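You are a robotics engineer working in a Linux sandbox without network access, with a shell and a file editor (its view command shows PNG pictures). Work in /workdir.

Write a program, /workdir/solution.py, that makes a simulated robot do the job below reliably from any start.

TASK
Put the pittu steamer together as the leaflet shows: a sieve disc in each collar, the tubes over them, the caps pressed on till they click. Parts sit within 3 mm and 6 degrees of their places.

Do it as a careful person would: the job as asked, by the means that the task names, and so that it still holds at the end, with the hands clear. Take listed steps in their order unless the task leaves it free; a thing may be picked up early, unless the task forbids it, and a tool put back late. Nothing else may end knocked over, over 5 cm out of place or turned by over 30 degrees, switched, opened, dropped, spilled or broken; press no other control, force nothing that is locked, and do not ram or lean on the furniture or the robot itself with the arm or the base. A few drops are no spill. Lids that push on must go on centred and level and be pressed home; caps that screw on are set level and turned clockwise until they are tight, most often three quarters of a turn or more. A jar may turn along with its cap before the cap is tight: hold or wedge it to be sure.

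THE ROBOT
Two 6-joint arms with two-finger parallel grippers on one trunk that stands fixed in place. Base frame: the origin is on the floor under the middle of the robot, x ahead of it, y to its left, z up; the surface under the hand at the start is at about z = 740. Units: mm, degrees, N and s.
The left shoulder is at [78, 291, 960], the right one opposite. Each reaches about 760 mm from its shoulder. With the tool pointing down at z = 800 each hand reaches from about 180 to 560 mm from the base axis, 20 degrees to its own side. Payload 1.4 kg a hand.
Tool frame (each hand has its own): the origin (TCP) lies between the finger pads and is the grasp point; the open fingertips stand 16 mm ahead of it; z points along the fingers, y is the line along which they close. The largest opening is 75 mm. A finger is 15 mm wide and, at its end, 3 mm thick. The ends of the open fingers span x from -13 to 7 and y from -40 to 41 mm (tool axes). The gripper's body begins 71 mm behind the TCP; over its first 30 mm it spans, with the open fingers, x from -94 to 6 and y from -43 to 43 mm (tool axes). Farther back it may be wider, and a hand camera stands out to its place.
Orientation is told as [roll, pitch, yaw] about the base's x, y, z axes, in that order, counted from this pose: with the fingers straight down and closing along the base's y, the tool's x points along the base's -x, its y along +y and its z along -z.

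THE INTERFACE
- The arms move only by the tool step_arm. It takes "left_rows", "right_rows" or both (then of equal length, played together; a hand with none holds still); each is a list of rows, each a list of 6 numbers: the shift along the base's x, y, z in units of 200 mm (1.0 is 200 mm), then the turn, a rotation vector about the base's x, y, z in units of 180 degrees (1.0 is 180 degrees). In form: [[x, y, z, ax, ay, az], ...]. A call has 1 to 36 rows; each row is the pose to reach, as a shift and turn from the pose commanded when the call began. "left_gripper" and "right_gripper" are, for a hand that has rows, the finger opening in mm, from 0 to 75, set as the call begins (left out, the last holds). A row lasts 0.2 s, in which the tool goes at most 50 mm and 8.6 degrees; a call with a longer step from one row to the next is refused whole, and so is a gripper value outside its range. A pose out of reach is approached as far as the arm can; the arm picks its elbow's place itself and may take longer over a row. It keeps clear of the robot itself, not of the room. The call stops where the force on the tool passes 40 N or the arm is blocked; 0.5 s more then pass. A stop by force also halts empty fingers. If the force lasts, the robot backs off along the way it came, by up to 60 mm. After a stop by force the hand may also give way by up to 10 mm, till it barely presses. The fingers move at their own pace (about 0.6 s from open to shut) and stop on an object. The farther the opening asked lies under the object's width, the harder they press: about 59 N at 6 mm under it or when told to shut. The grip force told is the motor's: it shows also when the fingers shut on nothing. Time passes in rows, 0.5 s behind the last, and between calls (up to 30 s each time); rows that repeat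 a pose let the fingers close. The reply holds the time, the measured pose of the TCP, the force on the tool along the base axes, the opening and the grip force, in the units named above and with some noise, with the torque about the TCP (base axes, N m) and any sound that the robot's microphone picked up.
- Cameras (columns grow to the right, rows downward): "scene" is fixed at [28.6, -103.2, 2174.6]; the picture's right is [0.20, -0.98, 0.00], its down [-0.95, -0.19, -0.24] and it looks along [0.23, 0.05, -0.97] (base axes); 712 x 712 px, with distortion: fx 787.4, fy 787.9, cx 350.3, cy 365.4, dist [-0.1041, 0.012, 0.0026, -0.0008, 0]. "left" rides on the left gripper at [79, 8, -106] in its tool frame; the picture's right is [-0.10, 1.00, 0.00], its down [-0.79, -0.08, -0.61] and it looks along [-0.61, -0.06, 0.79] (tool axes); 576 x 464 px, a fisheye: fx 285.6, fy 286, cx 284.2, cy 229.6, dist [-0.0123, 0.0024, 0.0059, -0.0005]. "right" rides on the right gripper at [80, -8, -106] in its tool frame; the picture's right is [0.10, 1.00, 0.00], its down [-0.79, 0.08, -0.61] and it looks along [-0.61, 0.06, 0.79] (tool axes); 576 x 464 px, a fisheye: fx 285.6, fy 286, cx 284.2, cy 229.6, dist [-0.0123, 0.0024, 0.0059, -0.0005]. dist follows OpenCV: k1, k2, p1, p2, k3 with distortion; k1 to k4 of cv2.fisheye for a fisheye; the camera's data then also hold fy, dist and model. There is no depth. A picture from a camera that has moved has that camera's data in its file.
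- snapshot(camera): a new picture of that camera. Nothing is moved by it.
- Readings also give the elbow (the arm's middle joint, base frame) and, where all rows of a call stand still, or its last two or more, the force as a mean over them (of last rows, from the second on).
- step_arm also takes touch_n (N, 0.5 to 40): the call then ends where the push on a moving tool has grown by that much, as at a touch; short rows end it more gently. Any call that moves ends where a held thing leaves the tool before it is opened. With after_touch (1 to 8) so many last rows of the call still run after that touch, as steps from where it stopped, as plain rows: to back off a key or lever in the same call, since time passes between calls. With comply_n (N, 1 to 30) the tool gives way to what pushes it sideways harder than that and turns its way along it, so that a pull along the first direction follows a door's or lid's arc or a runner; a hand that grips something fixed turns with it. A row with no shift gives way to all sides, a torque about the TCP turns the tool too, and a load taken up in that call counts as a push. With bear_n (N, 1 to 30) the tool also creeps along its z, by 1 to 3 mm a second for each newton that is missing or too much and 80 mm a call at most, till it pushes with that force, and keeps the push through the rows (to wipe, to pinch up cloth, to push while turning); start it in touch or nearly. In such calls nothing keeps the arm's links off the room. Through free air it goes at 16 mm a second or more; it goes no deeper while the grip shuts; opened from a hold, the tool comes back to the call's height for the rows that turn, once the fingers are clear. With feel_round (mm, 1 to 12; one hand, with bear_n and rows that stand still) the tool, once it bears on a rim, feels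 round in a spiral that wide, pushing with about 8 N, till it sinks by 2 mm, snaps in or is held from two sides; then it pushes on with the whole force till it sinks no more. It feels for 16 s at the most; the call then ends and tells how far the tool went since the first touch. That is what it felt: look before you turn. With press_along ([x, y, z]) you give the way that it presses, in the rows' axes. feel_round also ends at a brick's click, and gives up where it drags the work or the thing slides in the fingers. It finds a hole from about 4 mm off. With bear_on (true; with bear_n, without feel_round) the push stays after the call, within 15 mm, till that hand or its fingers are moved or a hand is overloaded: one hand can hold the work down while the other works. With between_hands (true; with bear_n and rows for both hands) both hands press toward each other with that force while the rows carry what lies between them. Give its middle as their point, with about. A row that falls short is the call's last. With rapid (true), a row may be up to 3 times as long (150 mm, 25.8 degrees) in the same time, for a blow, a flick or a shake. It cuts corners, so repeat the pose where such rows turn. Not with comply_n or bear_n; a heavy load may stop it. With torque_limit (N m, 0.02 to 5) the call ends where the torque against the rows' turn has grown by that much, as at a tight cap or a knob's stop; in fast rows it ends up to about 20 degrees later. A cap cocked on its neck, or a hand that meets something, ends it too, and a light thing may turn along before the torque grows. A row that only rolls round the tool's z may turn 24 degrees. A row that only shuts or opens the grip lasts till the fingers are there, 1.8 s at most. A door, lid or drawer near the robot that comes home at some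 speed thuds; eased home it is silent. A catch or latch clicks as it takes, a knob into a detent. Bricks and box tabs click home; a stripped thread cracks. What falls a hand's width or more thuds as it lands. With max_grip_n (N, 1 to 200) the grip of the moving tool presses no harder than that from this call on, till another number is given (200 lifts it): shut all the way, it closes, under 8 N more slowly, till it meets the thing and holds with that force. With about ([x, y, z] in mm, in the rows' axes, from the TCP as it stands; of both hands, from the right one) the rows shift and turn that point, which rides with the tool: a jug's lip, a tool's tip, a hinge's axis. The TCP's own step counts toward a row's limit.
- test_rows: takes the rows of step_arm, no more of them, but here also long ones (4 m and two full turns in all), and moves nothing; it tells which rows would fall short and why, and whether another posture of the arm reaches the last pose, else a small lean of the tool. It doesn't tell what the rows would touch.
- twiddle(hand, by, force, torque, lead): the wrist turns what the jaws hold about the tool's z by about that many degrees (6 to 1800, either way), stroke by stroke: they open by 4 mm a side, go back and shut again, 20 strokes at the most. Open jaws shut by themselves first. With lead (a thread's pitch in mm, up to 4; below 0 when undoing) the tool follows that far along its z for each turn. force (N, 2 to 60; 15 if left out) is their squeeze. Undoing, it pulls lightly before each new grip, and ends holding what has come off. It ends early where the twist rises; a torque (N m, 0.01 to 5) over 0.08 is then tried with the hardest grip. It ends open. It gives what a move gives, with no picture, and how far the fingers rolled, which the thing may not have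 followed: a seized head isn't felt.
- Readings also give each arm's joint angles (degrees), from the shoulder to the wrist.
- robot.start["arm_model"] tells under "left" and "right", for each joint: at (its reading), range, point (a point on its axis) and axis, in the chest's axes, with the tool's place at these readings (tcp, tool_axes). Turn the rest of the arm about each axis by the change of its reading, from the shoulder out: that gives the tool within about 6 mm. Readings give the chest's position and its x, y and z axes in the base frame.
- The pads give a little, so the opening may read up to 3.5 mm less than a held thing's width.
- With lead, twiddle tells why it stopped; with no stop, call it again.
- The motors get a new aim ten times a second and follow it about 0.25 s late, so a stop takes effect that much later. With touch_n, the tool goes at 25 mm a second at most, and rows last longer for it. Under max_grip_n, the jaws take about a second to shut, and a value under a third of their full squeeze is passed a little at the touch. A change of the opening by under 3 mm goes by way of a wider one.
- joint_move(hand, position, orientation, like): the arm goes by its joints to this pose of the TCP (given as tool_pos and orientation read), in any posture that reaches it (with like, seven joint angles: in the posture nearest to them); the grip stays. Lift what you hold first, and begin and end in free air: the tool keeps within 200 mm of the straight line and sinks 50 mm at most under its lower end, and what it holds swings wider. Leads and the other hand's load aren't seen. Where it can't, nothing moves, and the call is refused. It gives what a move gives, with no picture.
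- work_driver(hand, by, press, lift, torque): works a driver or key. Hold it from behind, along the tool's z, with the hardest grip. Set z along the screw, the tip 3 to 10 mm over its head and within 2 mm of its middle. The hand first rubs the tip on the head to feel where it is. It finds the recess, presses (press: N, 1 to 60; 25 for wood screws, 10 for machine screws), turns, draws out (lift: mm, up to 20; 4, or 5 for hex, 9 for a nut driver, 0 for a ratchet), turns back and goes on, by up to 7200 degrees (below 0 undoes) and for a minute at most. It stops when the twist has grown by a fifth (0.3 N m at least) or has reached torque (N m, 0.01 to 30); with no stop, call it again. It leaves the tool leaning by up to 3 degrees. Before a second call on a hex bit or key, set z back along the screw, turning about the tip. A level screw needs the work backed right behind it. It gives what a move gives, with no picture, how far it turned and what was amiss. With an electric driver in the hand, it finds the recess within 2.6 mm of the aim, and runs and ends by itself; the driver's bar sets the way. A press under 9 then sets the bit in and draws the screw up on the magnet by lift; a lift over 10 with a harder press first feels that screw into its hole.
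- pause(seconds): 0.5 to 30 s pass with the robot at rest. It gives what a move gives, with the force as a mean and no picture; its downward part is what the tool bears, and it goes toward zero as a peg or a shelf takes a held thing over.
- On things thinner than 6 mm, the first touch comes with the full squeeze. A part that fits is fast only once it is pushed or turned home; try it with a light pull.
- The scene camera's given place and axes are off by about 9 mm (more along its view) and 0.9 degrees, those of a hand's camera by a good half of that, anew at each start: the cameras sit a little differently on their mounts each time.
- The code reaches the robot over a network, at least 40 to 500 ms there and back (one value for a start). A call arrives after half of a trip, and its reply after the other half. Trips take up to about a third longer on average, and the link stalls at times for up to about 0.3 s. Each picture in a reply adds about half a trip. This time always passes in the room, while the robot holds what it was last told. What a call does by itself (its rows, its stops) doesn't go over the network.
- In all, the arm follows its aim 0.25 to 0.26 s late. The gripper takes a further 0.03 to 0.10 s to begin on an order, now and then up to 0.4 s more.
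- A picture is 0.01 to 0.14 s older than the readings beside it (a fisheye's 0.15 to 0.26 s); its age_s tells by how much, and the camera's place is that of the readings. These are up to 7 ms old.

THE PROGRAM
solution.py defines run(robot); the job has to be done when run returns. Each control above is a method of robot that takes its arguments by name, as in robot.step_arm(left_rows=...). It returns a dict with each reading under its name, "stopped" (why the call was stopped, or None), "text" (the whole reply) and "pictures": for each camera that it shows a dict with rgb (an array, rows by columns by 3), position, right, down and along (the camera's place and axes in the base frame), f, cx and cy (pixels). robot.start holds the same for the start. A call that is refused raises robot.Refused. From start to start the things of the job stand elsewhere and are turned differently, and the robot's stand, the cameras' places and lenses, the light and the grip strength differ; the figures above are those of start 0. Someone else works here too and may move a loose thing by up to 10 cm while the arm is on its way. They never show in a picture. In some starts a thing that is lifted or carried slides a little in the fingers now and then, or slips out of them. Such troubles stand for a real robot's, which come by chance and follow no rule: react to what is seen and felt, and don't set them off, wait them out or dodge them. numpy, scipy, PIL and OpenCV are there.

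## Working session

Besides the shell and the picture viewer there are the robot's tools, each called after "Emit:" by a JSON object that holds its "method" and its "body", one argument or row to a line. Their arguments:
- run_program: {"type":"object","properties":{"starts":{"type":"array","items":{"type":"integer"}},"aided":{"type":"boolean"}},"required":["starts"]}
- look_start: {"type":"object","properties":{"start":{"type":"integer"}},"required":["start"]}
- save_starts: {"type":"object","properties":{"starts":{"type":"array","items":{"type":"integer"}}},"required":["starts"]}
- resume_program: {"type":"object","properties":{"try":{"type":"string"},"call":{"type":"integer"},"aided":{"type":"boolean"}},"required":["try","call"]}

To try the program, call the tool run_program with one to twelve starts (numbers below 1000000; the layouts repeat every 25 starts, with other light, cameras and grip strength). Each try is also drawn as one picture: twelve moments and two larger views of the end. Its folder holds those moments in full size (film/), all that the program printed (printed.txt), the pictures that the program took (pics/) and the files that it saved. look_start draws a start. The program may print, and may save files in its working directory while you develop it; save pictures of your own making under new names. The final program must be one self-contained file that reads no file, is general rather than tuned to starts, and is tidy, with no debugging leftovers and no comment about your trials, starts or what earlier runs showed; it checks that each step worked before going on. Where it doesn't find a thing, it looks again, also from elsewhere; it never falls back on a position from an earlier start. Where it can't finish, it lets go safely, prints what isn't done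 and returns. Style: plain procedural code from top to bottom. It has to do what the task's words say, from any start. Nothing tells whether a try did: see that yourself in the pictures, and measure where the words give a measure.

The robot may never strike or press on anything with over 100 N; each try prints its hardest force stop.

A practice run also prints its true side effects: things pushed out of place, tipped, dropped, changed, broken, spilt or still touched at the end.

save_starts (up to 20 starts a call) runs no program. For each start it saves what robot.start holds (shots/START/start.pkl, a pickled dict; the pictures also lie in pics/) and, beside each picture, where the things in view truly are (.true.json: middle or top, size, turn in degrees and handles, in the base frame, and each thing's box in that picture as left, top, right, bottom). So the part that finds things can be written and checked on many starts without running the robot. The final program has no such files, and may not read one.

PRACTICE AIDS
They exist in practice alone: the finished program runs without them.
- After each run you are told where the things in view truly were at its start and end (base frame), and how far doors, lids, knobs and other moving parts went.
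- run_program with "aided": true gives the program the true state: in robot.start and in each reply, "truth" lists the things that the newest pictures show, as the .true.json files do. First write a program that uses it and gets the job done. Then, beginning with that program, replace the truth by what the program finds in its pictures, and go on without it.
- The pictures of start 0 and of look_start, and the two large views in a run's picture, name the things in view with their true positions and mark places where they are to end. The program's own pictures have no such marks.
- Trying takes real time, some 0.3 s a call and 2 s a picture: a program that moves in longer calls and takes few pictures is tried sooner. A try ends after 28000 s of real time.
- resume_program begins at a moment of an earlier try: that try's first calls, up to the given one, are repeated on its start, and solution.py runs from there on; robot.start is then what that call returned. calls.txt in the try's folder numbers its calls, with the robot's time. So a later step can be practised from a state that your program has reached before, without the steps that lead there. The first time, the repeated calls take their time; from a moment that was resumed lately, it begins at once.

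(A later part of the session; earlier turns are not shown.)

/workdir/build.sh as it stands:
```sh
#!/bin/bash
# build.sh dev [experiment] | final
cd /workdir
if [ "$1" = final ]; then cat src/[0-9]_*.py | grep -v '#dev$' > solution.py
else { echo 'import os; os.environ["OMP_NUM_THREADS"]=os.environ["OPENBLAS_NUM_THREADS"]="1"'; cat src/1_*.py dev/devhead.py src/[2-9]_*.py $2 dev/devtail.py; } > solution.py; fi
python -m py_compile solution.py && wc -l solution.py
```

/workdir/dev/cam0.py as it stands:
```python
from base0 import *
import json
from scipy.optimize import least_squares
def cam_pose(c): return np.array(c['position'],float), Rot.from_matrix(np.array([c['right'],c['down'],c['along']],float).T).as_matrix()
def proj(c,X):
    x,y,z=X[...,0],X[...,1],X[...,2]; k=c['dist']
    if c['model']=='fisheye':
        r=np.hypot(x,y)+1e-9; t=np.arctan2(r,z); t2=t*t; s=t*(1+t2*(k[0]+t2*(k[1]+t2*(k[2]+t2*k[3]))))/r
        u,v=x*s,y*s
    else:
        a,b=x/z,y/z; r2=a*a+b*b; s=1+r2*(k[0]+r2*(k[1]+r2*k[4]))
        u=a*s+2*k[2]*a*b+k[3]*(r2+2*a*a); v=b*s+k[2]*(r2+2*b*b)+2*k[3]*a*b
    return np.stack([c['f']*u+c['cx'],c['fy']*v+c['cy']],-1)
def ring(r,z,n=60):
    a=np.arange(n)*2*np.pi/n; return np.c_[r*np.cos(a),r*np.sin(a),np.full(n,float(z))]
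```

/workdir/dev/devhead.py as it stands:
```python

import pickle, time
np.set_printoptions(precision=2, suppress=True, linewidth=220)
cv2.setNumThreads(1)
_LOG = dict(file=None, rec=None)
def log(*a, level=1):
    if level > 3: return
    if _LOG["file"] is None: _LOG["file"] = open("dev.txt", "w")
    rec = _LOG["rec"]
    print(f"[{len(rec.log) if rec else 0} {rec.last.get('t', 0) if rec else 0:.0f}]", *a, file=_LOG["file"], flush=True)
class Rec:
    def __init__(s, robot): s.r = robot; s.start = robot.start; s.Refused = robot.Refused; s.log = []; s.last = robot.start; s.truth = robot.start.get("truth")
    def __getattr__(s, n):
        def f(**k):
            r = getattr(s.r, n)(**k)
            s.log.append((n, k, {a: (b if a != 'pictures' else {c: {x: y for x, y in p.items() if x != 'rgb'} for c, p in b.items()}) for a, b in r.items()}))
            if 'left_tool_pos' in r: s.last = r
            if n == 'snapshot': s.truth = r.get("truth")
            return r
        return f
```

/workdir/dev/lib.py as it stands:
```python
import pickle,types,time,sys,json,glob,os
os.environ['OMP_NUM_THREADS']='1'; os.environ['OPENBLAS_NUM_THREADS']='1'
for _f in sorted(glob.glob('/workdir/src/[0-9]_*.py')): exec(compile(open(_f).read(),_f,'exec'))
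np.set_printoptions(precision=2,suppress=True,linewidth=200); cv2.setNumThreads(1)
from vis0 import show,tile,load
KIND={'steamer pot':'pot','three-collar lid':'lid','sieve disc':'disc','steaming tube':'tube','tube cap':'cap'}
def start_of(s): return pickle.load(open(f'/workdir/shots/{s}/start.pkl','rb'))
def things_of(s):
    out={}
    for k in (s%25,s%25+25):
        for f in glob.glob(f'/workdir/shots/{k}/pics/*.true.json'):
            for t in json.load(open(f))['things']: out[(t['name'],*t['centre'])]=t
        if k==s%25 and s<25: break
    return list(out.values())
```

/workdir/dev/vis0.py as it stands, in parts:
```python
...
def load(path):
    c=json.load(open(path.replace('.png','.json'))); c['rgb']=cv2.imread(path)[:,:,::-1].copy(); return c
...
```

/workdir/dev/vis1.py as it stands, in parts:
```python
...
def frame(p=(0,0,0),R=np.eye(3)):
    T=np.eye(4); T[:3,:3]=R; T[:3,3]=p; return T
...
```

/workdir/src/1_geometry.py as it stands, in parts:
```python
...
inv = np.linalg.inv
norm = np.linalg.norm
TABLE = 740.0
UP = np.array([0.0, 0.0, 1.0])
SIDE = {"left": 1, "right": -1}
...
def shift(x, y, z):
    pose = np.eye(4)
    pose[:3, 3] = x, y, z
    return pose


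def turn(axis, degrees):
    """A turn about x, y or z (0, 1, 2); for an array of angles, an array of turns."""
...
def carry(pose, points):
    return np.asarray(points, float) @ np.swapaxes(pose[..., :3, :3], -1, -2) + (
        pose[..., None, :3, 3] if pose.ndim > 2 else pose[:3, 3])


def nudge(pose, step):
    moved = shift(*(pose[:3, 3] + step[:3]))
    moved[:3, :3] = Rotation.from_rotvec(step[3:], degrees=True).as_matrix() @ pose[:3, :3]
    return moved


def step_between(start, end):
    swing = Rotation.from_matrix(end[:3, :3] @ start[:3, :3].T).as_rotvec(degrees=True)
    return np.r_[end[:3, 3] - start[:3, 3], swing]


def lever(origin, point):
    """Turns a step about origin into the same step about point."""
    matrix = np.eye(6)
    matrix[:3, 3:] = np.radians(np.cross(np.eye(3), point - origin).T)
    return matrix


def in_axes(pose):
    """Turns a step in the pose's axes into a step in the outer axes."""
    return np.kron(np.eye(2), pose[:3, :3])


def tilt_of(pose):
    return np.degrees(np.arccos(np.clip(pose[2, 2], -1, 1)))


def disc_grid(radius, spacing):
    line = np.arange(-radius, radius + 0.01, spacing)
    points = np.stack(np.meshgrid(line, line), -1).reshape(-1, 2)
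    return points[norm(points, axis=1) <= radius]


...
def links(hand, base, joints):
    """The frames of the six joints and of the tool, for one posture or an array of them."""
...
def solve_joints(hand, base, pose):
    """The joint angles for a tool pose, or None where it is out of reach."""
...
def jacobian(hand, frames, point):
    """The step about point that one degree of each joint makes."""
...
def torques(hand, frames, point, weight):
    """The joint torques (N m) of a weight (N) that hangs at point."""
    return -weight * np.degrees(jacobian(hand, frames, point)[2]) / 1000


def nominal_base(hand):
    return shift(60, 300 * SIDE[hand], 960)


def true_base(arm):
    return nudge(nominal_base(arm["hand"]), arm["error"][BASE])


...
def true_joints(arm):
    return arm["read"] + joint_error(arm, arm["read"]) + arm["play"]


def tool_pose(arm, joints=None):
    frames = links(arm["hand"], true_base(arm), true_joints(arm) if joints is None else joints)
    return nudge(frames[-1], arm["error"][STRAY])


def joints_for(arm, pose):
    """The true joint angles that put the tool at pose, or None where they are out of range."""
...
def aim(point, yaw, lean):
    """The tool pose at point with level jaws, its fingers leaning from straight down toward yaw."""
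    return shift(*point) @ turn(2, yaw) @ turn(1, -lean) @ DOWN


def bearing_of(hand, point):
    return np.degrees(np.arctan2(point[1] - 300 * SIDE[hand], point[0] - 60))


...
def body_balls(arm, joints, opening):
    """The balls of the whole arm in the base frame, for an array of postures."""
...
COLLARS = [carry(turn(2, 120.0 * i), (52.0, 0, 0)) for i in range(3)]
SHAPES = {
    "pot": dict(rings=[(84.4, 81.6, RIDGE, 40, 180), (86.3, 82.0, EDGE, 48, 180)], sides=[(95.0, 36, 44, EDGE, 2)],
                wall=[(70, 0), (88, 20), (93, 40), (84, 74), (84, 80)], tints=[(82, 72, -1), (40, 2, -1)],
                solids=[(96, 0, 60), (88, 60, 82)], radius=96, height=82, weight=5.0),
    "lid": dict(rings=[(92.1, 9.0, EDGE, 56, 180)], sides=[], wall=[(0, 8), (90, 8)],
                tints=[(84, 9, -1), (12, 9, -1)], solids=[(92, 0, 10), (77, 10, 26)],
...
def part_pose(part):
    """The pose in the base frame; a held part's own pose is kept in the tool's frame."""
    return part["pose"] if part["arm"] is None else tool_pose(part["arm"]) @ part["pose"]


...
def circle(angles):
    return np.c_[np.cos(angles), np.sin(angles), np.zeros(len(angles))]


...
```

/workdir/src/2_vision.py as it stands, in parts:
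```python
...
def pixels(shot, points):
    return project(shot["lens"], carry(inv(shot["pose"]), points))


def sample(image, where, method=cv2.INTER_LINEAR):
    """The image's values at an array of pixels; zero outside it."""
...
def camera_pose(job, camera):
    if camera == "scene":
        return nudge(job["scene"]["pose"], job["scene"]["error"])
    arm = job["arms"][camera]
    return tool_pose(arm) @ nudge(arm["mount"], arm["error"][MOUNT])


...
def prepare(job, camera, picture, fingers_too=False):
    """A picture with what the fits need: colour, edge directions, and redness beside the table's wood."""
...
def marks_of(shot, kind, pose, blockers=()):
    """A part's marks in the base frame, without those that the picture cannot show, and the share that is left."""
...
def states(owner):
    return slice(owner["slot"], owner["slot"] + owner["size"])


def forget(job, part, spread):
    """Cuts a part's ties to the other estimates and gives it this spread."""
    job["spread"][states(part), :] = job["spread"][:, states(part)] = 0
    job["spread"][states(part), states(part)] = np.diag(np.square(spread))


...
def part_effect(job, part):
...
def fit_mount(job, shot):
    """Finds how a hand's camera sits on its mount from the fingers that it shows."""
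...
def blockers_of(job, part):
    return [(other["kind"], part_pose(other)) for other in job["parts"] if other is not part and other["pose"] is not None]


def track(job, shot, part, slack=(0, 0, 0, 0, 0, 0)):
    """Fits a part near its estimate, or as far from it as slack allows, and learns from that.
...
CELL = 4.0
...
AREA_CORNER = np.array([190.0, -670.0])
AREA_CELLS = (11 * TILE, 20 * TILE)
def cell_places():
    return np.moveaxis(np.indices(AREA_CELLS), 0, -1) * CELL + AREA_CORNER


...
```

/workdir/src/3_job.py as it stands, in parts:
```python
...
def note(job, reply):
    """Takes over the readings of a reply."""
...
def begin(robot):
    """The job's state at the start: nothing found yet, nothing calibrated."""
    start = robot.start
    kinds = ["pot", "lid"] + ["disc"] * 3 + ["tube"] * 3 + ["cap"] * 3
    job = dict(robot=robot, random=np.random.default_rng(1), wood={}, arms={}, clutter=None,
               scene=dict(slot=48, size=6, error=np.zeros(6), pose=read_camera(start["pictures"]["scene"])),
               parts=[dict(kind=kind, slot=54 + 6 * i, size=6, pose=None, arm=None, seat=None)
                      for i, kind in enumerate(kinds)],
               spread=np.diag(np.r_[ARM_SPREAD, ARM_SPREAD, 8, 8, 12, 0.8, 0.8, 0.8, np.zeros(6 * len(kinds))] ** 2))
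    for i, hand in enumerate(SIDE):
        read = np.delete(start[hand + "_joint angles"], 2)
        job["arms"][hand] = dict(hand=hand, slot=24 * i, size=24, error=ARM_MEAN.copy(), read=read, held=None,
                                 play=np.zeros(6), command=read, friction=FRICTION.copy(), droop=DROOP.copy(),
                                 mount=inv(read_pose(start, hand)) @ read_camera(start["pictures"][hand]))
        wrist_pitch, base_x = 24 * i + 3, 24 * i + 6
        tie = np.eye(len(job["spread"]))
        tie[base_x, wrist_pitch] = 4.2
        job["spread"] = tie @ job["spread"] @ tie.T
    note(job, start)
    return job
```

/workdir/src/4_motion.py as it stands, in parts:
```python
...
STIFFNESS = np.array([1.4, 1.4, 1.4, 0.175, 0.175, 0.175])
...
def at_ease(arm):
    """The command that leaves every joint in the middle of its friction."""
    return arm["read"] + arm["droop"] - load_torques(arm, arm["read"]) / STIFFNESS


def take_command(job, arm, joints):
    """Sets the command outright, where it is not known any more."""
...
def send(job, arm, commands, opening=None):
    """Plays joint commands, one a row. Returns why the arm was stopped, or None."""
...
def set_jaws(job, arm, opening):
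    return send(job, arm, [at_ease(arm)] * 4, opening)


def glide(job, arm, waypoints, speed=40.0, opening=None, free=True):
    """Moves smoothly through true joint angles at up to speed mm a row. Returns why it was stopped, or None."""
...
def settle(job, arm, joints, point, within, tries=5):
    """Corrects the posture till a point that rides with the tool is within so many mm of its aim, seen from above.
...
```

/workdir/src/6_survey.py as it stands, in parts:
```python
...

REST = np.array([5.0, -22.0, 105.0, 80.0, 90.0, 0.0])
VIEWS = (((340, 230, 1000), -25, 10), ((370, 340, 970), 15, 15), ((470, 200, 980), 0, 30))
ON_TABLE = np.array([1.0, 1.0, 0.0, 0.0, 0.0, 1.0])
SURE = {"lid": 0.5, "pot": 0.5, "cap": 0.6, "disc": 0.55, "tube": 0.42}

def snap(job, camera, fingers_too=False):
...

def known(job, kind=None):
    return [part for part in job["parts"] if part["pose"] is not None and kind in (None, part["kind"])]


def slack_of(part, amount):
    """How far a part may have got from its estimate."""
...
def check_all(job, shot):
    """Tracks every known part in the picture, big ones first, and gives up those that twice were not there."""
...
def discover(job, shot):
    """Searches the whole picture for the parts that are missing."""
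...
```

View /workdir/start0/pics/000_scene.png

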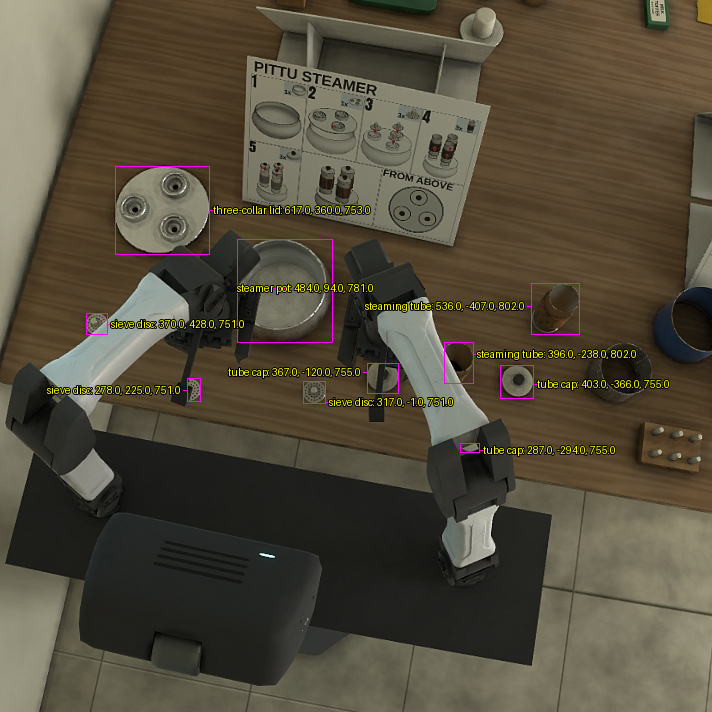

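```bash
cd /workdir/dev && cat > t9.py <<'E'
from lib import *
class R: pass
r=R(); r.start=start_of(0); job=begin(r); arm=job['arms']['left']; arm['error'][:]=0
for y,z,lean,row in ((0,765,0,18),(0,765,15,15),(0,765,30,14),(0,850,0,20),(0,850,15,19),(0,850,30,19),(300,765,0,19),(300,765,15,10),(300,765,30,8),(300,850,0,17),(300,850,15,14),(300,850,30,14)):
    x=380-10*(row-1)+6
    q=solve_joints('left',nominal_base('left'),aim((x,y,z),bearing_of('left',(300,y)),lean))
    c,rad=body_balls(arm,q[None],75); c=c[0]
    d=np.hypot(np.maximum(c[:,0]-140,0),np.maximum(np.maximum(c[:,2]-900,860-c[:,2]),0))-rad
    d[:5]=99
    k=d.argmin(); fr=links('left',nominal_base('left'),q)
    print(y,z,lean,x,q.round(0),k,c[k].round(0),rad[k],d[k].round(0),'wrist',fr[3][:3,3].round(0),fr[4][:3,3].round(0),'cam',c[-1].round(0))
print(tool_pose(arm,REST)[:3,3])
E
python t9.py; cat vis0.py | head -40; python - <<'E'
import pickle
L=pickle.load(open('/workdir/runs/009_start0/log.pkl','rb'))
n,k,r=L[6]; print(n,r.keys()); print(r['text'][:1500])
E
```

```text
0 765 0 216 [ 61.  39. 104.  37.  90.  10.] 96 [173.  67. 873.] 16.0 17.0 wrist [ 243.  -34. 1005.] [243. -34. 931.] cam [173.  67. 873.]
0 765 15 246 [ 58.  31. 118.  16.  92.   7.] 96 [187.  87. 848.] 16.0 33.0 wrist [ 236.   17. 1009.] [246.   0. 937.] cam [187.  87. 848.]
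0 765 30 256 [ 58.  25. 134.  -8.  93.   5.] 96 [186. 101. 818.] 16.0 46.0 wrist [208.  66. 995.] [228.  35. 931.] cam [186. 101. 818.]
0 850 0 196 [ 64.  28. 100.  52.  90.  13.] 47 [147. -31. 892.] 1.0 6.0 wrist [ 223.  -34. 1090.] [ 223.  -34. 1016.] cam [153.  67. 958.]
0 850 15 206 [ 64.  16. 116.  33.  93.  12.] 47 [150. -22. 889.] 1.0 9.0 wrist [ 197.   17. 1094.] [ 206.    0. 1022.] cam [147.  87. 933.]
0 850 30 206 [ 66.   6. 133.  13.  97.  13.] 96 [136. 101. 903.] 16.0 -13.0 wrist [ 163.   68. 1081.] [ 178.   35. 1016.] cam [136. 101. 903.]
300 765 0 206 [ -0.   9. 154.  17.  90.   0.] 96 [127. 308. 873.] 16.0 -16.0 wrist [ 250.  300. 1005.] [250. 300. 931.] cam [127. 308. 873.]
300 765 15 296 [ -0.  12. 148.   5.  90.   0.] 96 [191. 308. 848.] 16.0 37.0 wrist [ 276.  300. 1009.] [295. 300. 937.] cam [191. 308. 848.]
300 765 30 316 [ -0.   9. 158. -17.  90.   0.] 96 [193. 308. 818.] 16.0 52.0 wrist [234. 300. 995.] [271. 300. 931.] cam [193. 308. 818.]
300 850 0 226 [ -0.  -5. 141.  45.  90.   0.] 96 [147. 308. 958.] 16.0 42.0 wrist [ 270.  300. 1090.] [ 270.  300. 1016.] cam [147. 308. 958.]
300 850 15 256 [ -0. -14. 147.  32.  90.   0.] 96 [151. 308. 933.] 16.0 19.0 wrist [ 236.  300. 1094.] [ 255.  300. 1022.] cam [151. 308. 933.]
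300 850 30 256 [ -0. -31. 159.  21.  90.   0.] 96 [133. 308. 903.] 16.0 -13.0 wrist [ 174.  300. 1080.] [ 211.  300. 1016.] cam [133. 308. 903.]
[ 244.4  283.9 1051.5]
from cam0 import *
import glob,os
def load(path):
    c=json.load(open(path.replace('.png','.json'))); c['rgb']=cv2.imread(path)[:,:,::-1].copy(); return c
def prep(c):
    f=c['rgb'].astype(np.float32); r,g,b=f[...,0],f[...,1],f[...,2]; L=(r+g+b)/3
    c['F']=cv2.GaussianBlur(np.dstack([L,1.2*(r-b),.6*(r-2*g+b)])/np.median(L),(0,0),.6); c['p'],c['R']=cam_pose(c)
    return c
def sample(F,uv):
    sh=uv.shape[:-1]; m=uv.reshape(sh[0],-1,2).astype(np.float32)
    return cv2.remap(F,m,None,cv2.INTER_CUBIC,borderMode=cv2.BORDER_REPLICATE).reshape(*sh,*F.shape[2:])
def show(c,pts,out=None,box=None,sc=2,cols=None):
    im=np.clip(c['rgb'][:,:,::-1]*(110/np.median(c['rgb'])*.8),0,255).astype(np.uint8); x,y,w,h=box or (0,0,im.shape[1],im.shape[0])
    im=cv2.warpAffine(im,np.array([[sc,0,-sc*x],[0,sc,-sc*y]],float),(int(w*sc),int(h*sc)),flags=cv2.INTER_CUBIC)
    for k,P in enumerate(pts):
        for u in P: cv2.circle(im,(int((u[0]-x)*sc*8),int((u[1]-y)*sc*8)),8,(cols or [(0,255,0),(0,0,255),(255,0,0),(0,255,255),(255,0,255)])[k%5],-1,cv2.LINE_AA,3)
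    if c['model']=='fisheye': im=im[::-1,::-1].copy()
    if out: cv2.imwrite(out,im)
    return im
def tile(ims,nc,out):
    h=max(i.shape[0] for i in ims); w=max(i.shape[1] for i in ims); nr=(len(ims)+nc-1)//nc
    M=np.zeros((nr*h,nc*w,3),np.uint8)
    for k,i in enumerate(ims): M[k//nc*h:k//nc*h+i.shape[0],k%nc*w:k%nc*w+i.shape[1]]=i
    cv2.imwrite(out,M)
def unproj(c,uv):
    a=(uv[...,0]-c['cx'])/c['f']; b=(uv[...,1]-c['cy'])/c['fy']; d=np.hypot(a,b)+1e-9; t=d.copy(); k=c['dist']
    for _ in range(5): t2=t*t; t=d/(1+t2*(k[0]+t2*(k[1]+t2*(k[2]+t2*k[3]))))
    return np.stack([np.sin(t)*a/d,np.sin(t)*b/d,np.cos(t)],-1)
step_arm dict_keys(['stopped', 'text', 't', 'left_tool_pos', 'left_orientation', 'left_ft_force', 'left_wrist_torque', 'left_gripper_width', 'left_grip_force', 'left_joint angles', 'left_elbow', 'right_tool_pos', 'right_orientation', 'right_ft_force', 'right_wrist_torque', 'right_gripper_width', 'right_grip_force', 'right_joint angles', 'right_elbow', "left joints allow a turn about the tool's z of", 'chest position', 'chest axes', 'truth', 'pictures'])
t: 26.7
left_tool_pos: [343.7, 225.7, 994.1]
left_orientation: [-2.0, -9.2, -26.9]
left_ft_force: [1.4, -0.2, -0.7]
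left_wrist_torque: [0.0, -0.02, -0.05]
left_gripper_width: 75.0
left_grip_force: 0.2
left_joint angles: [14.3, 6.2, 0.0, 94.0, 71.3, 86.0, -12.6]
left_elbow: [107.3, 285.9, 1222.7]
right_tool_pos: [247.1, -285.2, 1054.3]
right_orientation: [-0.7, -18.0, 4.4]
right_ft_force: [-0.4, 0.2, 2.2]
right_wrist_torque: [-0.05, -0.04, -0.12]
right_gripper_width: 75.3
right_grip_force: 0.1
right_joint angles: [5.2, -22.2, 0.0, 104.6, 79.6, 91.0, 0.8]
right_elbow: [-19.2, -305.4, 1205.1]
left joints allow a turn about the tool's z of: [110.0, -140.0]
chest position: [0.1, -0.1, 960.1]
chest axes: [[1.0, 0.0, 0.0], [0.0, 1.0, 0.0], [0.0, 0.0, 1.0]]
```

```bash
cd /workdir && cat > src/5_planner.py <<'E'


# ---------------------------------------------------------------- keeping clear

TRUNK = ((175.0, 865.0), (130.0, 1000.0))
ROOMY = 30.0
TIGHT = 6.0


def known(job, kind=None):
    return [part for part in job["parts"] if part["pose"] is not None and kind in (None, part["kind"])]


def skin(kind):
    """Points on the outside of a part, in its frame."""
    solids = SHAPES[kind]["solids"]
    floor = disc_grid(solids[0][0] - 5, 25)
    rings = [circle(np.linspace(0, 2 * np.pi, int(radius / 4) + 4, endpoint=False)) * radius + UP * z
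             for radius, low, high in solids for z in np.linspace(low, high, int((high - low) / 30) + 2)]
    return np.vstack(rings + [np.c_[floor, np.zeros(len(floor))]])


def on_map(values, points):
    """The values of a map of the table under points."""
    cells = np.clip(np.round((points[..., :2] - AREA_CORNER) / CELL).astype(int), 0, np.array(AREA_CELLS) - 1)
    return values[cells[..., 0], cells[..., 1]]


def gaps_to(part, points):
    local = carry(inv(part_pose(part)), points)
    out, z = np.hypot(local[..., 0], local[..., 1]), local[..., 2]
    return np.min([np.hypot(np.maximum(out - radius, 0), np.maximum(np.maximum(low - z, z - high), 0))
                   for radius, low, high in SHAPES[part["kind"]]["solids"]], axis=0)


def clearance(job, arm, postures, opening, load=None, skip=()):
    """The least gap between the arm with its load (kind, pose in the tool's frame) and all else, for each posture.

    The parts in skip are meant to be touched, and so is the table, by the load.
    """
    centres, radii = body_balls(arm, postures, opening)
    gaps = centres[..., 2] - TABLE - radii + 14 * (radii < 2)
    if load is not None:
        points = carry(links(arm["hand"], true_base(arm), postures)[-1] @ load[1], skin(load[0]))
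        centres, radii = np.concatenate([centres, points], 1), np.r_[radii, np.zeros(points.shape[1])]
        gaps = np.c_[gaps, points[..., 2] - TABLE + (ROOMY if skip else 0)]
    for front, top in TRUNK:
        beside = np.hypot(np.maximum(centres[..., 0] - front, 0), np.maximum(centres[..., 2] - top, 0))
        gaps = np.minimum(gaps, np.where(radii < 40, beside - radii + 8, np.inf))
    if job["room"] is not None:
        above = np.maximum(centres[..., 2] - TABLE - CLUTTER_HEIGHT, 0)
        gaps = np.minimum(gaps, np.hypot(on_map(job["room"], centres), above) - radii)
    for part in known(job):
        if part["arm"] is None and not any(part is other for other in skip):
            gaps = np.minimum(gaps, gaps_to(part, centres) - radii)
    for other in job["arms"].values():
        if other is not arm:
            balls, sizes = body_balls(other, true_joints(other)[None], other["opening"])
            for ball, size in zip(balls[0, sizes > 10][::2], sizes[sizes > 10][::2]):
                gaps = np.minimum(gaps, norm(centres - ball, axis=2) - radii - size - 25)
    return gaps.min(1)


def load_of(arm):
    return None if arm["held"] is None else (arm["held"]["kind"], arm["held"]["pose"])


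def route(job, arm, goal, opening):
    """The postures by which to reach goal with room to spare, or None where there is no way."""
    nodes = [true_joints(arm), goal, REST]
    for end in nodes[:2]:
        pose = tool_pose(arm, end)
        inward = -circle(np.radians([bearing_of(arm["hand"], pose[:3, 3])]))[0]
        detours = [joints_for(arm, shift(*(inward * pull + UP * rise)) @ pose)
                   for rise in (0, 50, 110, 170, 230) for pull in (0, 70, 150) if rise or pull]
        nodes += [joints for joints in detours if joints is not None]
    nodes = np.array(nodes)
    lengths = norm((nodes[:, None] - nodes) * (8, 8, 6, 4, 3, 1.5), axis=2)
    weights, checked = lengths + 60, np.zeros(lengths.shape, bool)
    while True:
        totals, before = dijkstra(weights, indices=0, return_predecessors=True)
        path = [1]
        while path[0]:
            path.insert(0, before[path[0]])
        legs = [(a, b) for a, b in zip(path, path[1:]) if not checked[a, b]]
        if not legs:
            log("  route", len(path) - 1, round(totals[1]), len(nodes), checked.sum() // 2, level=2)  #dev
            return nodes[path[1:]] if totals[1] < 1e6 else None
        for a, b in legs:
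            postures = np.linspace(nodes[a], nodes[b], int(lengths[a, b] / 18) + 3)[1:-1]
            gaps = clearance(job, arm, postures, opening, load_of(arm))
            crowding = np.mean(np.maximum(ROOMY + 10 - gaps, 0) ** 2) / 40
            weights[a, b] = weights[b, a] = 60 + lengths[a, b] * (1 + crowding) + 1e6 * (gaps.min() < 2)
            checked[a, b] = checked[b, a] = True


# ---------------------------------------------------------------- choosing grips
# out, z: where a part is gripped. ahead: how far that point lies beyond the TCP. width: the part's width there.
# open: the opening round it. rise: how far above the grip the hand waits. depth: how far it goes into its seat.

GRIPS = {
    "pot": dict(out=84, z=74, ahead=0, width=3.0, open=40, rise=45, depth=0),
    "lid": dict(out=52, z=23, ahead=9, width=48.5, open=68, rise=45, depth=8),
    "disc": dict(out=0, z=16, ahead=9, width=11.3, open=30, rise=40, depth=4.5),
    "tube": dict(out=0, z=108, ahead=0, width=52.8, open=75, rise=45, depth=15.5),
    "cap": dict(out=0, z=26, ahead=7, width=19.3, open=40, rise=40, depth=11),
}
LEANS = (0, 10, 18, 26, 33, 39, 45)
SWINGS = (0, 20, -20, 40, -40, 65, -65)


def tool_at(kind, foot, yaw, lean, side):
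    """The tool pose that holds a part standing at foot."""
    grip = GRIPS[kind]
    return (shift(*foot) @ turn(2, float(yaw)) @ aim((0, side * grip["out"], grip["z"]), 0.0, float(lean))
            @ shift(0, 0, -grip["ahead"]))


def stack_of(part):
    """The part and all that it sits on."""
    return [] if part is None else [part] + stack_of(part["seat"] and part["seat"][0])


def seat_pose(seat):
    """A seat is a part and a place in its frame, or None and a place on the table."""
    return (np.eye(4) if seat[0] is None else seat[0]["pose"]) @ shift(*seat[1])


def best_yaw(job, arm, part, foot, lean, side, skip, yaws=None):
    """The least cost of holding part at foot and straight above it, and the yaw that has it."""
    kind, bearing = part["kind"], bearing_of(arm["hand"], foot)
    grip, load = GRIPS[kind], (kind, inv(tool_at(kind, (0, 0, 0), 0, lean, side)))
    options = []
    for yaw in bearing + np.array(SWINGS) if yaws is None else yaws:
        pose, swing = tool_at(kind, foot, yaw, lean, side), abs((yaw - bearing + 180) % 360 - 180)
        postures = [joints_for(arm, shift(0, 0, grip["rise"] * share) @ pose) for share in (0, 0.5, 1)]
        if swing < 70 and all(joints is not None for joints in postures):
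            options.append((yaw, swing, postures))
    if not options:
        return np.inf, None
    yaws, swings, postures = map(np.array, zip(*options))
    gaps = clearance(job, arm, postures.reshape(-1, 6), grip["open"], load, skip).reshape(-1, 3).min(1)
    costs = (0.15 * swings + 0.3 * abs(lean - 18) + np.maximum(48 - postures[..., 2].min(1), 0) ** 2 / 20
             + np.maximum(ROOMY - gaps, 0) ** 2 / 15 + np.where(gaps < TIGHT, np.inf, 0))
    return costs.min(), yaws[costs.argmin()]


def pick_yaws(part, side):
    """The lid is gripped by a collar, across the line to its middle; round parts from any side."""
    if part["kind"] != "lid":
        return None
    return np.degrees(np.arctan2(part["pose"][1, 0], part["pose"][0, 0])) - 90 * side + np.array([0, 120, 240])


def plan_move(job, part, seats, leans=LEANS):
    """The cheapest way to bring part to one of seats, a list of (seat, its own cost), in one go."""
    best = dict(cost=np.inf)
    for arm in job["arms"].values():
        for side in (1, -1) if GRIPS[part["kind"]]["out"] else (0,):
            for lean in leans:
                cost, pick_yaw = best_yaw(job, arm, part, part["pose"][:3, 3], lean, side, stack_of(part),
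                                          pick_yaws(part, side))
                for seat, extra in seats:
                    if cost + extra < best["cost"]:
                        more, place_yaw = best_yaw(job, arm, part, seat_pose(seat)[:3, 3], lean, side,
                                                   [part] + stack_of(seat[0]))
                        if cost + extra + more < best["cost"]:
                            best = dict(cost=cost + extra + more, arm=arm, part=part, seat=seat, lean=lean, side=side,
                                        pick_yaw=pick_yaw, place_yaw=place_yaw)
    return best
E
python - <<'E'
import re
s=open('/workdir/src/6_survey.py').read()
s=s.replace('''def known(job, kind=None):
    return [part for part in job["parts"] if part["pose"] is not None and kind in (None, part["kind"])]


''','')
s=s.replace('''REST = np.array([5.0, -22.0, 105.0, 80.0, 90.0, 0.0])
''','').replace('''ON_TABLE = np.array([1.0, 1.0, 0.0, 0.0, 0.0, 1.0])
''','')
s+='''

def map_table(job, shots):
    """Maps how far each cell is from other things (room) and from them or the table's edge (floor)."""
    places = cell_places()
    feet = np.dstack([places, np.full(AREA_CELLS, TABLE)])
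    wood, other = np.zeros((2, *AREA_CELLS), bool)
    for shot in shots:
        mask, spots = shot["mask"].copy(), pixels(shot, feet)
        for part in known(job):
            corners = pixels(shot, carry(part_pose(part), skin(part["kind"])))
            cv2.fillConvexPoly(mask, cv2.convexHull(corners.astype(np.int32)), 0)
        sight = shot["pose"][:3, 3] - feet
        shown = sample(cv2.erode(mask, np.ones((9, 9), np.uint8)), spots) > 0.99
        shown &= sight[..., 2] > 0.5 * norm(sight, axis=2)
        wooden = abs(sample(shot["cues"], spots)[..., 2]) < 0.6
        wood |= ndimage.binary_opening(shown & wooden, iterations=2)
        other |= shown & ~wooden
    middle = np.flatnonzero(wood.any(0) & (abs(places[0, :, 1]) < 450))
    across, front = places[0, middle, 1], places[wood.argmax(0)[middle], 0, 0]
    slope = min(np.linspace(-0.5, 0.5, 101), key=lambda k: np.ptp(np.percentile(front - k * across, (10, 60))))
    inside = places[..., 0] - slope * places[..., 1] - np.percentile(front - slope * across, 35)
    clutter = ndimage.binary_opening(other & ~wood & (inside > 20))
    job["room"] = ndimage.distance_transform_edt(~clutter) * CELL
    job["floor"] = np.minimum(job["room"], inside)
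    job["dbg"] = wood, other, clutter  #dev


def survey(job):
    """Calibrates the cameras, finds the parts and maps the table."""
    shots = []
    for hand, arm in job["arms"].items():
        fit_mount(job, prepare(job, hand, job["robot"].start["pictures"][hand], True))
        take_command(job, arm, REST)
    note(job, job["robot"].pause(seconds=1.0))
    for camera in ("scene", "left", "right"):
        shots.append(snap(job, camera, camera != "scene"))
        check_all(job, shots[-1])
        discover(job, shots[-1])
    for hand, arm in job["arms"].items():
        for (x, y, z), yaw, lean in VIEWS:
            glide(job, arm, [joints_for(arm, aim((x, y * SIDE[hand], z), yaw * SIDE[hand], lean))])
            shots.append(snap(job, hand))
            check_all(job, shots[-1])
            discover(job, shots[-1])
        glide(job, arm, [REST])
    shots[0]["pose"] = camera_pose(job, "scene")
    map_table(job, shots)
'''
open('/workdir/src/6_survey.py','w').write(s)
s=open('/workdir/src/5_planner.py').read()
s=s.replace('TRUNK = ((','REST = np.array([5.0, -22.0, 105.0, 80.0, 90.0, 0.0])\nCLUTTER_HEIGHT = 270.0\nTRUNK = ((')
open('/workdir/src/5_planner.py','w').write(s)
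s=open('/workdir/src/3_job.py').read()
s=s.replace('clutter=None','room=None, floor=None')
open('/workdir/src/3_job.py','w').write(s)
E
cat > src/7_handling.py <<'E'


# ---------------------------------------------------------------- picking and placing

def travel(job, arm, pose, opening=None):
    """Takes the tool to pose by a clear way. Returns whether it got there."""
    goal = joints_for(arm, pose)
    way = None if goal is None else route(job, arm, goal, max(arm["opening"], opening or 0))
    return way is not None and not glide(job, arm, way, opening=opening)


def line_to(arm, pose):
    """The postures along a straight line of the tool to pose, as far as it is in reach."""
    start = tool_pose(arm)
    step = step_between(start, pose)
    postures = [joints_for(arm, nudge(start, step * share))
                for share in np.linspace(0, 1, int(norm(step[:3]) / 12) + 2)[1:]]
    return [joints for joints in postures if joints is not None] or [true_joints(arm)]


def look_at(job, arm, parts, amount):
    """Takes a picture with the hand's camera and tells for each of parts what track tells."""
    shot, found = snap(job, arm["hand"]), []
    for part in parts:
        found.append(track(job, shot, part, slack_of(part, amount)))
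        log("  look", part["kind"], part_pose(part)[:3, 3], "tilt", round(tilt_of(part_pose(part)), 1), found[-1], round(part.get("quality", 0), 2), round(part.get("surprise", 0), 1), "| true", truth_of(part))  #dev
    overlay(job, shot)  #dev
    return found


def take_hold(job, arm, part, side):
    """Notes that the part now rides in the fingers, which have drawn it to their middle."""
    grip = GRIPS[part["kind"]]
    pose = inv(tool_pose(arm)) @ part["pose"]
    pose[1, 3] = -side * grip["out"]
    part.update(pose=pose, arm=arm, seat=None)
    arm["held"] = part
    forget(job, part, (1.5, 0.5, 1.5, 1.5, 2.5, 1.5))


def let_go(job, arm, seat):
    """Notes that the held part now stands in seat."""
    part, parent = arm["held"], seat[0]
    pose, effect = part_pose(part), part_effect(job, part)
    yaw = np.degrees(np.arctan2(pose[1, 0], pose[0, 0]))
    foot = (*pose[:2, 3], TABLE) if parent is None else seat_pose(seat)[:3, 3]
    part.update(pose=shift(*foot) @ turn(2, yaw), arm=None, seat=None if parent is None else seat, trust=1)
    arm["held"] = None
    tie = np.eye(len(job["spread"]))
    if parent is None:
        tie[states(part)] = effect * np.array([[1], [1], [0], [0], [0], [0]])
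    else:
        tie[states(part)] = lever(parent["pose"][:3, 3], part["pose"][:3, 3]) @ part_effect(job, parent)
    job["spread"] = tie @ job["spread"] @ tie.T
    job["spread"][states(part), states(part)] += np.diag(np.square(slack_of(part, 1.0)) + 1e-3)


def pick(job, plan):
    """Grips the part and lifts it. Returns whether it is in the hand."""
    arm, part = plan["arm"], plan["part"]
    grip = GRIPS[part["kind"]]
    hold = inv(tool_at(part["kind"], part["pose"][:3, 3], plan["pick_yaw"], plan["lean"], plan["side"])) @ part["pose"]
    above = shift(0, 0, grip["rise"])
    if not travel(job, arm, above @ part["pose"] @ inv(hold), grip["open"]):
        return False
    if not look_at(job, arm, [part], 3.0)[0]:
        return False
    glide(job, arm, line_to(arm, part["pose"] @ inv(hold)), 15)
    look_at(job, arm, [part], 1.0)
    settle(job, arm, joints_for(arm, part["pose"] @ inv(hold)), UP * grip["ahead"], 1.3)
    set_jaws(job, arm, 0)
    log("  gripped", arm["opening"], arm["reply"][arm["hand"] + "_grip_force"], (inv(tool_pose(arm)) @ part["pose"])[:3, 3] - hold[:3, 3])  #dev
    take_hold(job, arm, part, plan["side"])
    glide(job, arm, line_to(arm, above @ tool_pose(arm)), 15)
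    found = look_at(job, arm, [part], 1.5)[0]
    log("  in hand", arm["opening"], in_axes(np.eye(4)) @ step_between(hold, part["pose"]))  #dev
    return found


def tool_over(arm, seat, yaw, height):
    """The tool pose, facing yaw, that has the held part upright at this height over its seat."""
    back = inv(arm["held"]["pose"])
    facing = np.degrees(np.arctan2(-back[0, 1], back[1, 1]))
    return shift(*seat_pose(seat)[:3, 3] + UP * height) @ turn(2, yaw - facing) @ back


def off_seat(part, seat):
    return part_pose(part)[:3, 3] - seat_pose(seat)[:3, 3]
E
cat >> dev/devhead.py <<'E'
_NAMES = {'steamer pot': 'pot', 'three-collar lid': 'lid', 'sieve disc': 'disc', 'steaming tube': 'tube', 'tube cap': 'cap'}
def truth_of(part):
    T = [t for t in (_LOG["rec"].truth or []) if _NAMES.get(t["name"]) == part["kind"]]
    if not T or part["pose"] is None: return None
    m = carry(part_pose(part), UP * SHAPES[part["kind"]]["height"] / 2)
    t = min(T, key=lambda t: norm(m - t["centre"]))
    return t["centre"][:2], t.get("foot_top_z"), t.get("tilt")
def overlay(job, shot, name=None):
    im = np.clip(shot["rgb"][:, :, ::-1] * (100 / np.median(shot["rgb"])), 0, 255).astype(np.uint8)
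    im = cv2.resize(im, None, fx=2, fy=2, interpolation=cv2.INTER_CUBIC)
    shot["pose"] = camera_pose(job, shot["camera"])
    for part in known(job):
        marks = marks_of(shot, part["kind"], part_pose(part), blockers_of(job, part))[0]
        for u in pixels(shot, marks[marks[:, 7] == 0, :3]):
            cv2.circle(im, (int((u[0] * 2 + .5) * 8), int((u[1] * 2 + .5) * 8)), 8, (0, 255, 0) if part["arm"] is None else (0, 0, 255), -1, cv2.LINE_AA, 3)
    if shot["camera"] != "scene": im = im[::-1, ::-1]
    cv2.imwrite(f"o{len(_LOG['rec'].log):03d}.jpg", im, [cv2.IMWRITE_JPEG_QUALITY, 85])
def dump_map(job):
    wood, other, clutter = job["dbg"]
    im = np.dstack([other * 120, wood * 160, clutter * 255]).astype(np.uint8); im[(job["floor"] > 0) & (job["floor"] < 4.1)] = 255
    im = cv2.resize(im, None, fx=2, fy=2, interpolation=cv2.INTER_NEAREST)
    for p in known(job):
        c = (part_pose(p)[:2, 3] - AREA_CORNER) / CELL * 2
        cv2.circle(im, (int(c[1]), int(c[0])), int(SHAPES[p["kind"]]["radius"] / 2), (0, 255, 255), 1)
    cv2.imwrite("map.png", im[::-1, ::-1])
E
cat > dev/x2.py <<'E'


SEAT_Z = dict(lid=74.0, disc=20.5, tube=9.5, cap=114.0)
def push(job, arm, point, force, wiggle=0.0, rows=6):
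    frames = links(arm["hand"], nominal_base(arm["hand"]), arm["read"])
    lead = torques(arm["hand"], frames, carry(frames[-1], point), force) / STIFFNESS
    base = at_ease(arm)
    cmds = [base + lead * min(1, (k + 1) / 3) + wiggle * np.array([0, 0, 0, np.cos(k * 1.57), np.sin(k * 1.57), 0]) * (k < rows - 2) for k in range(rows)]
    r = send(job, arm, cmds)
    log("  push", force, "lead", lead, "force", arm["force"], "moved", arm["read"] - base + arm["droop"], r, arm["reply"]["text"].split("chest axes")[1][60:200])
def place(job, plan):
    arm, part, seat, yaw = plan["arm"], plan["part"], plan["seat"], plan["place_yaw"]
    grip = GRIPS[part["kind"]]; parents = stack_of(seat[0])
    if not travel(job, arm, tool_over(arm, seat, yaw, grip["rise"])): return False
    look_at(job, arm, [part] + parents[::-1], 1.0)
    glide(job, arm, line_to(arm, tool_over(arm, seat, yaw, grip["depth"] + 6)), 12)
    look_at(job, arm, [part] + parents[::-1], 0.5)
    entry = joints_for(arm, tool_over(arm, seat, yaw, grip["depth"]))
    per = jacobian(arm["hand"], links(arm["hand"], true_base(arm), entry), seat_pose(seat)[:3, 3])[2, 1]
    dq = np.array([0, 1, 0, 0, 0, 0]) / -per
    log("  settled", settle(job, arm, entry - 4 * dq, part["pose"][:3, 3], 0.6, 6), off_seat(part, seat))
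    glide(job, arm, [true_joints(arm) + 7 * dq], 5, free=False)
    log("  entered", off_seat(part, seat), arm["force"])
    look_at(job, arm, [part] + parents[:1], 0.5)
    log("  entered", off_seat(part, seat), arm["force"])
    off = off_seat(part, seat)
    glide(job, arm, line_to(arm, shift(0, 0, -off[2] - 3) @ tool_pose(arm)), 5, free=False)
    log("  down", off_seat(part, seat), arm["force"])
    for force in (5,) if part["kind"] != "cap" else (5, 10, 15, 20):
        push(job, arm, part["pose"][:3, 3] + 0, force, 1.5 if force == 5 else 0, 10 if force == 5 else 6)
        log("  pushed", off_seat(part, seat), arm["force"])
    send(job, arm, [at_ease(arm)] * 3)
    look_at(job, arm, [part] + parents[:1], 0.5)
    log("  eased", off_seat(part, seat), arm["force"])
    let_go(job, arm, seat)
    set_jaws(job, arm, grip["open"])
    glide(job, arm, line_to(arm, shift(0, 0, grip["rise"]) @ tool_pose(arm)), 15)
    look_at(job, arm, parents[::-1] + [part], 2.0)
    log("  left", off_seat(part, seat))
    return True
def run(robot):
    job = begin(robot); survey(job); dump_map(job)
    for kind, parent in (("lid", "pot"), ("disc", "lid"), ("tube", "lid"), ("cap", "tube")):
        for n in range(1 if kind == "lid" else 2):
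            seats = [(p, np.array([0, 0, SEAT_Z[kind]]) + c) for p in known(job, parent) if parent == "pot" or p["seat"] for c in (COLLARS if parent == "lid" else [np.zeros(3)])]
            seats = [s for s in seats if not any(p["seat"] and norm(seat_pose(p["seat"])[:3, 3] - seat_pose(s)[:3, 3]) < 5 for p in known(job, kind))]
            plans = [plan_move(job, p, [(s, 0) for s in seats]) for p in known(job, kind) if not p["seat"]]
            plan = min(plans, key=lambda p: p["cost"])
            log("PLAN", kind, {k: (round(v, 1) if k not in ("arm", "part", "seat") else v["hand"] if k == "arm" else None) for k, v in plan.items()})
            if plan["cost"] == np.inf: return
            for arm in job["arms"].values():
                if arm is not plan["arm"] and abs(true_joints(arm) - REST).max() > 5: travel(job, arm, tool_pose(arm, REST))
            if not pick(job, plan): log("pick failed"); return
            if not place(job, plan): log("place failed"); return
    travel(job, plan["arm"], tool_pose(plan["arm"], REST))
E
./build.sh dev dev/x2.py; cat > dev/t10.py <<'E'
from lib import *
def log(*a,**k): pass
import lib; lib.log=log
def world(s):
    class R: pass
    r=R(); r.start=start_of(s); job=begin(r)
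    for t in things_of(s):
        if t['name'] in KIND:
            p=[p for p in job['parts'] if p['kind']==KIND[t['name']] and p['pose'] is None]
            if p: p[0].update(pose=shift(*t['centre'][:2],TABLE)@turn(2,t['yaw']+90.),trust=2)
    for arm in job['arms'].values(): arm['read']=REST.copy()
    return job
if __name__=='__main__':
  for s in (3,12,13,17,5):
    job=world(s); t=time.time(); pot=known(job,'pot')[0]
    p=plan_move(job,known(job,'lid')[0],[((pot,(0,0,74)),0)])
    print(s,pot['pose'][:2,3],{k:v for k,v in p.items() if k not in('arm','part','seat')},time.time()-t)
    if p['cost']<1e9:
        t=time.time(); g=joints_for(p['arm'],shift(0,0,45)@tool_at('lid',p['part']['pose'][:3,3],p['pick_yaw'],p['lean'],p['side'])); print(route(job,p['arm'],g,70),time.time()-t)
E
cd dev && python t10.py
```

```text
1359 solution.py
3 [504. -51.] {'cost': np.float64(13.331657004088235), 'lean': 26, 'side': 1, 'pick_yaw': np.float64(-25.0), 'place_yaw': np.float64(-18.32780000280058)} 0.45847105979919434
[[-13.1  35.8  97.5  26.6  74.5 -35.2]] 0.02777862548828125
12 [465. -69.] {'cost': np.float64(9.26611485158537), 'lean': 26, 'side': 1, 'pick_yaw': np.float64(13.0), 'place_yaw': np.float64(-42.33699923393286)} 0.4273550510406494
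[[  4.1  27.2 112.   16.7  97.3  15.5]] 0.03635454177856445
13 [422. -32.] {'cost': np.float64(2.5822492023894945), 'lean': 18, 'side': 1, 'pick_yaw': np.float64(-14.0), 'place_yaw': np.float64(-42.52477818813547)} 0.28766512870788574
[[ -3.8  56.1  60.1  47.6  84.6 -17. ]] 0.09425735473632812
17 [489. -82.] {'cost': np.float64(14.337628408828468), 'lean': 33, 'side': -1, 'pick_yaw': np.float64(331.0), 'place_yaw': np.float64(-41.683239291876866)} 0.6768214702606201
[[ 15.5  41.8  90.3  16.5  82.5 -11.2]] 0.033402204513549805
5 [495. -75.] {'cost': np.float64(13.411660492373839), 'lean': 26, 'side': -1, 'pick_yaw': np.float64(15.0), 'place_yaw': np.float64(-60.763605200941164)} 0.5894157886505127
[[ 15.4  32.4 103.3  22.4 102.6  27.9]] 0.027460813522338867
```

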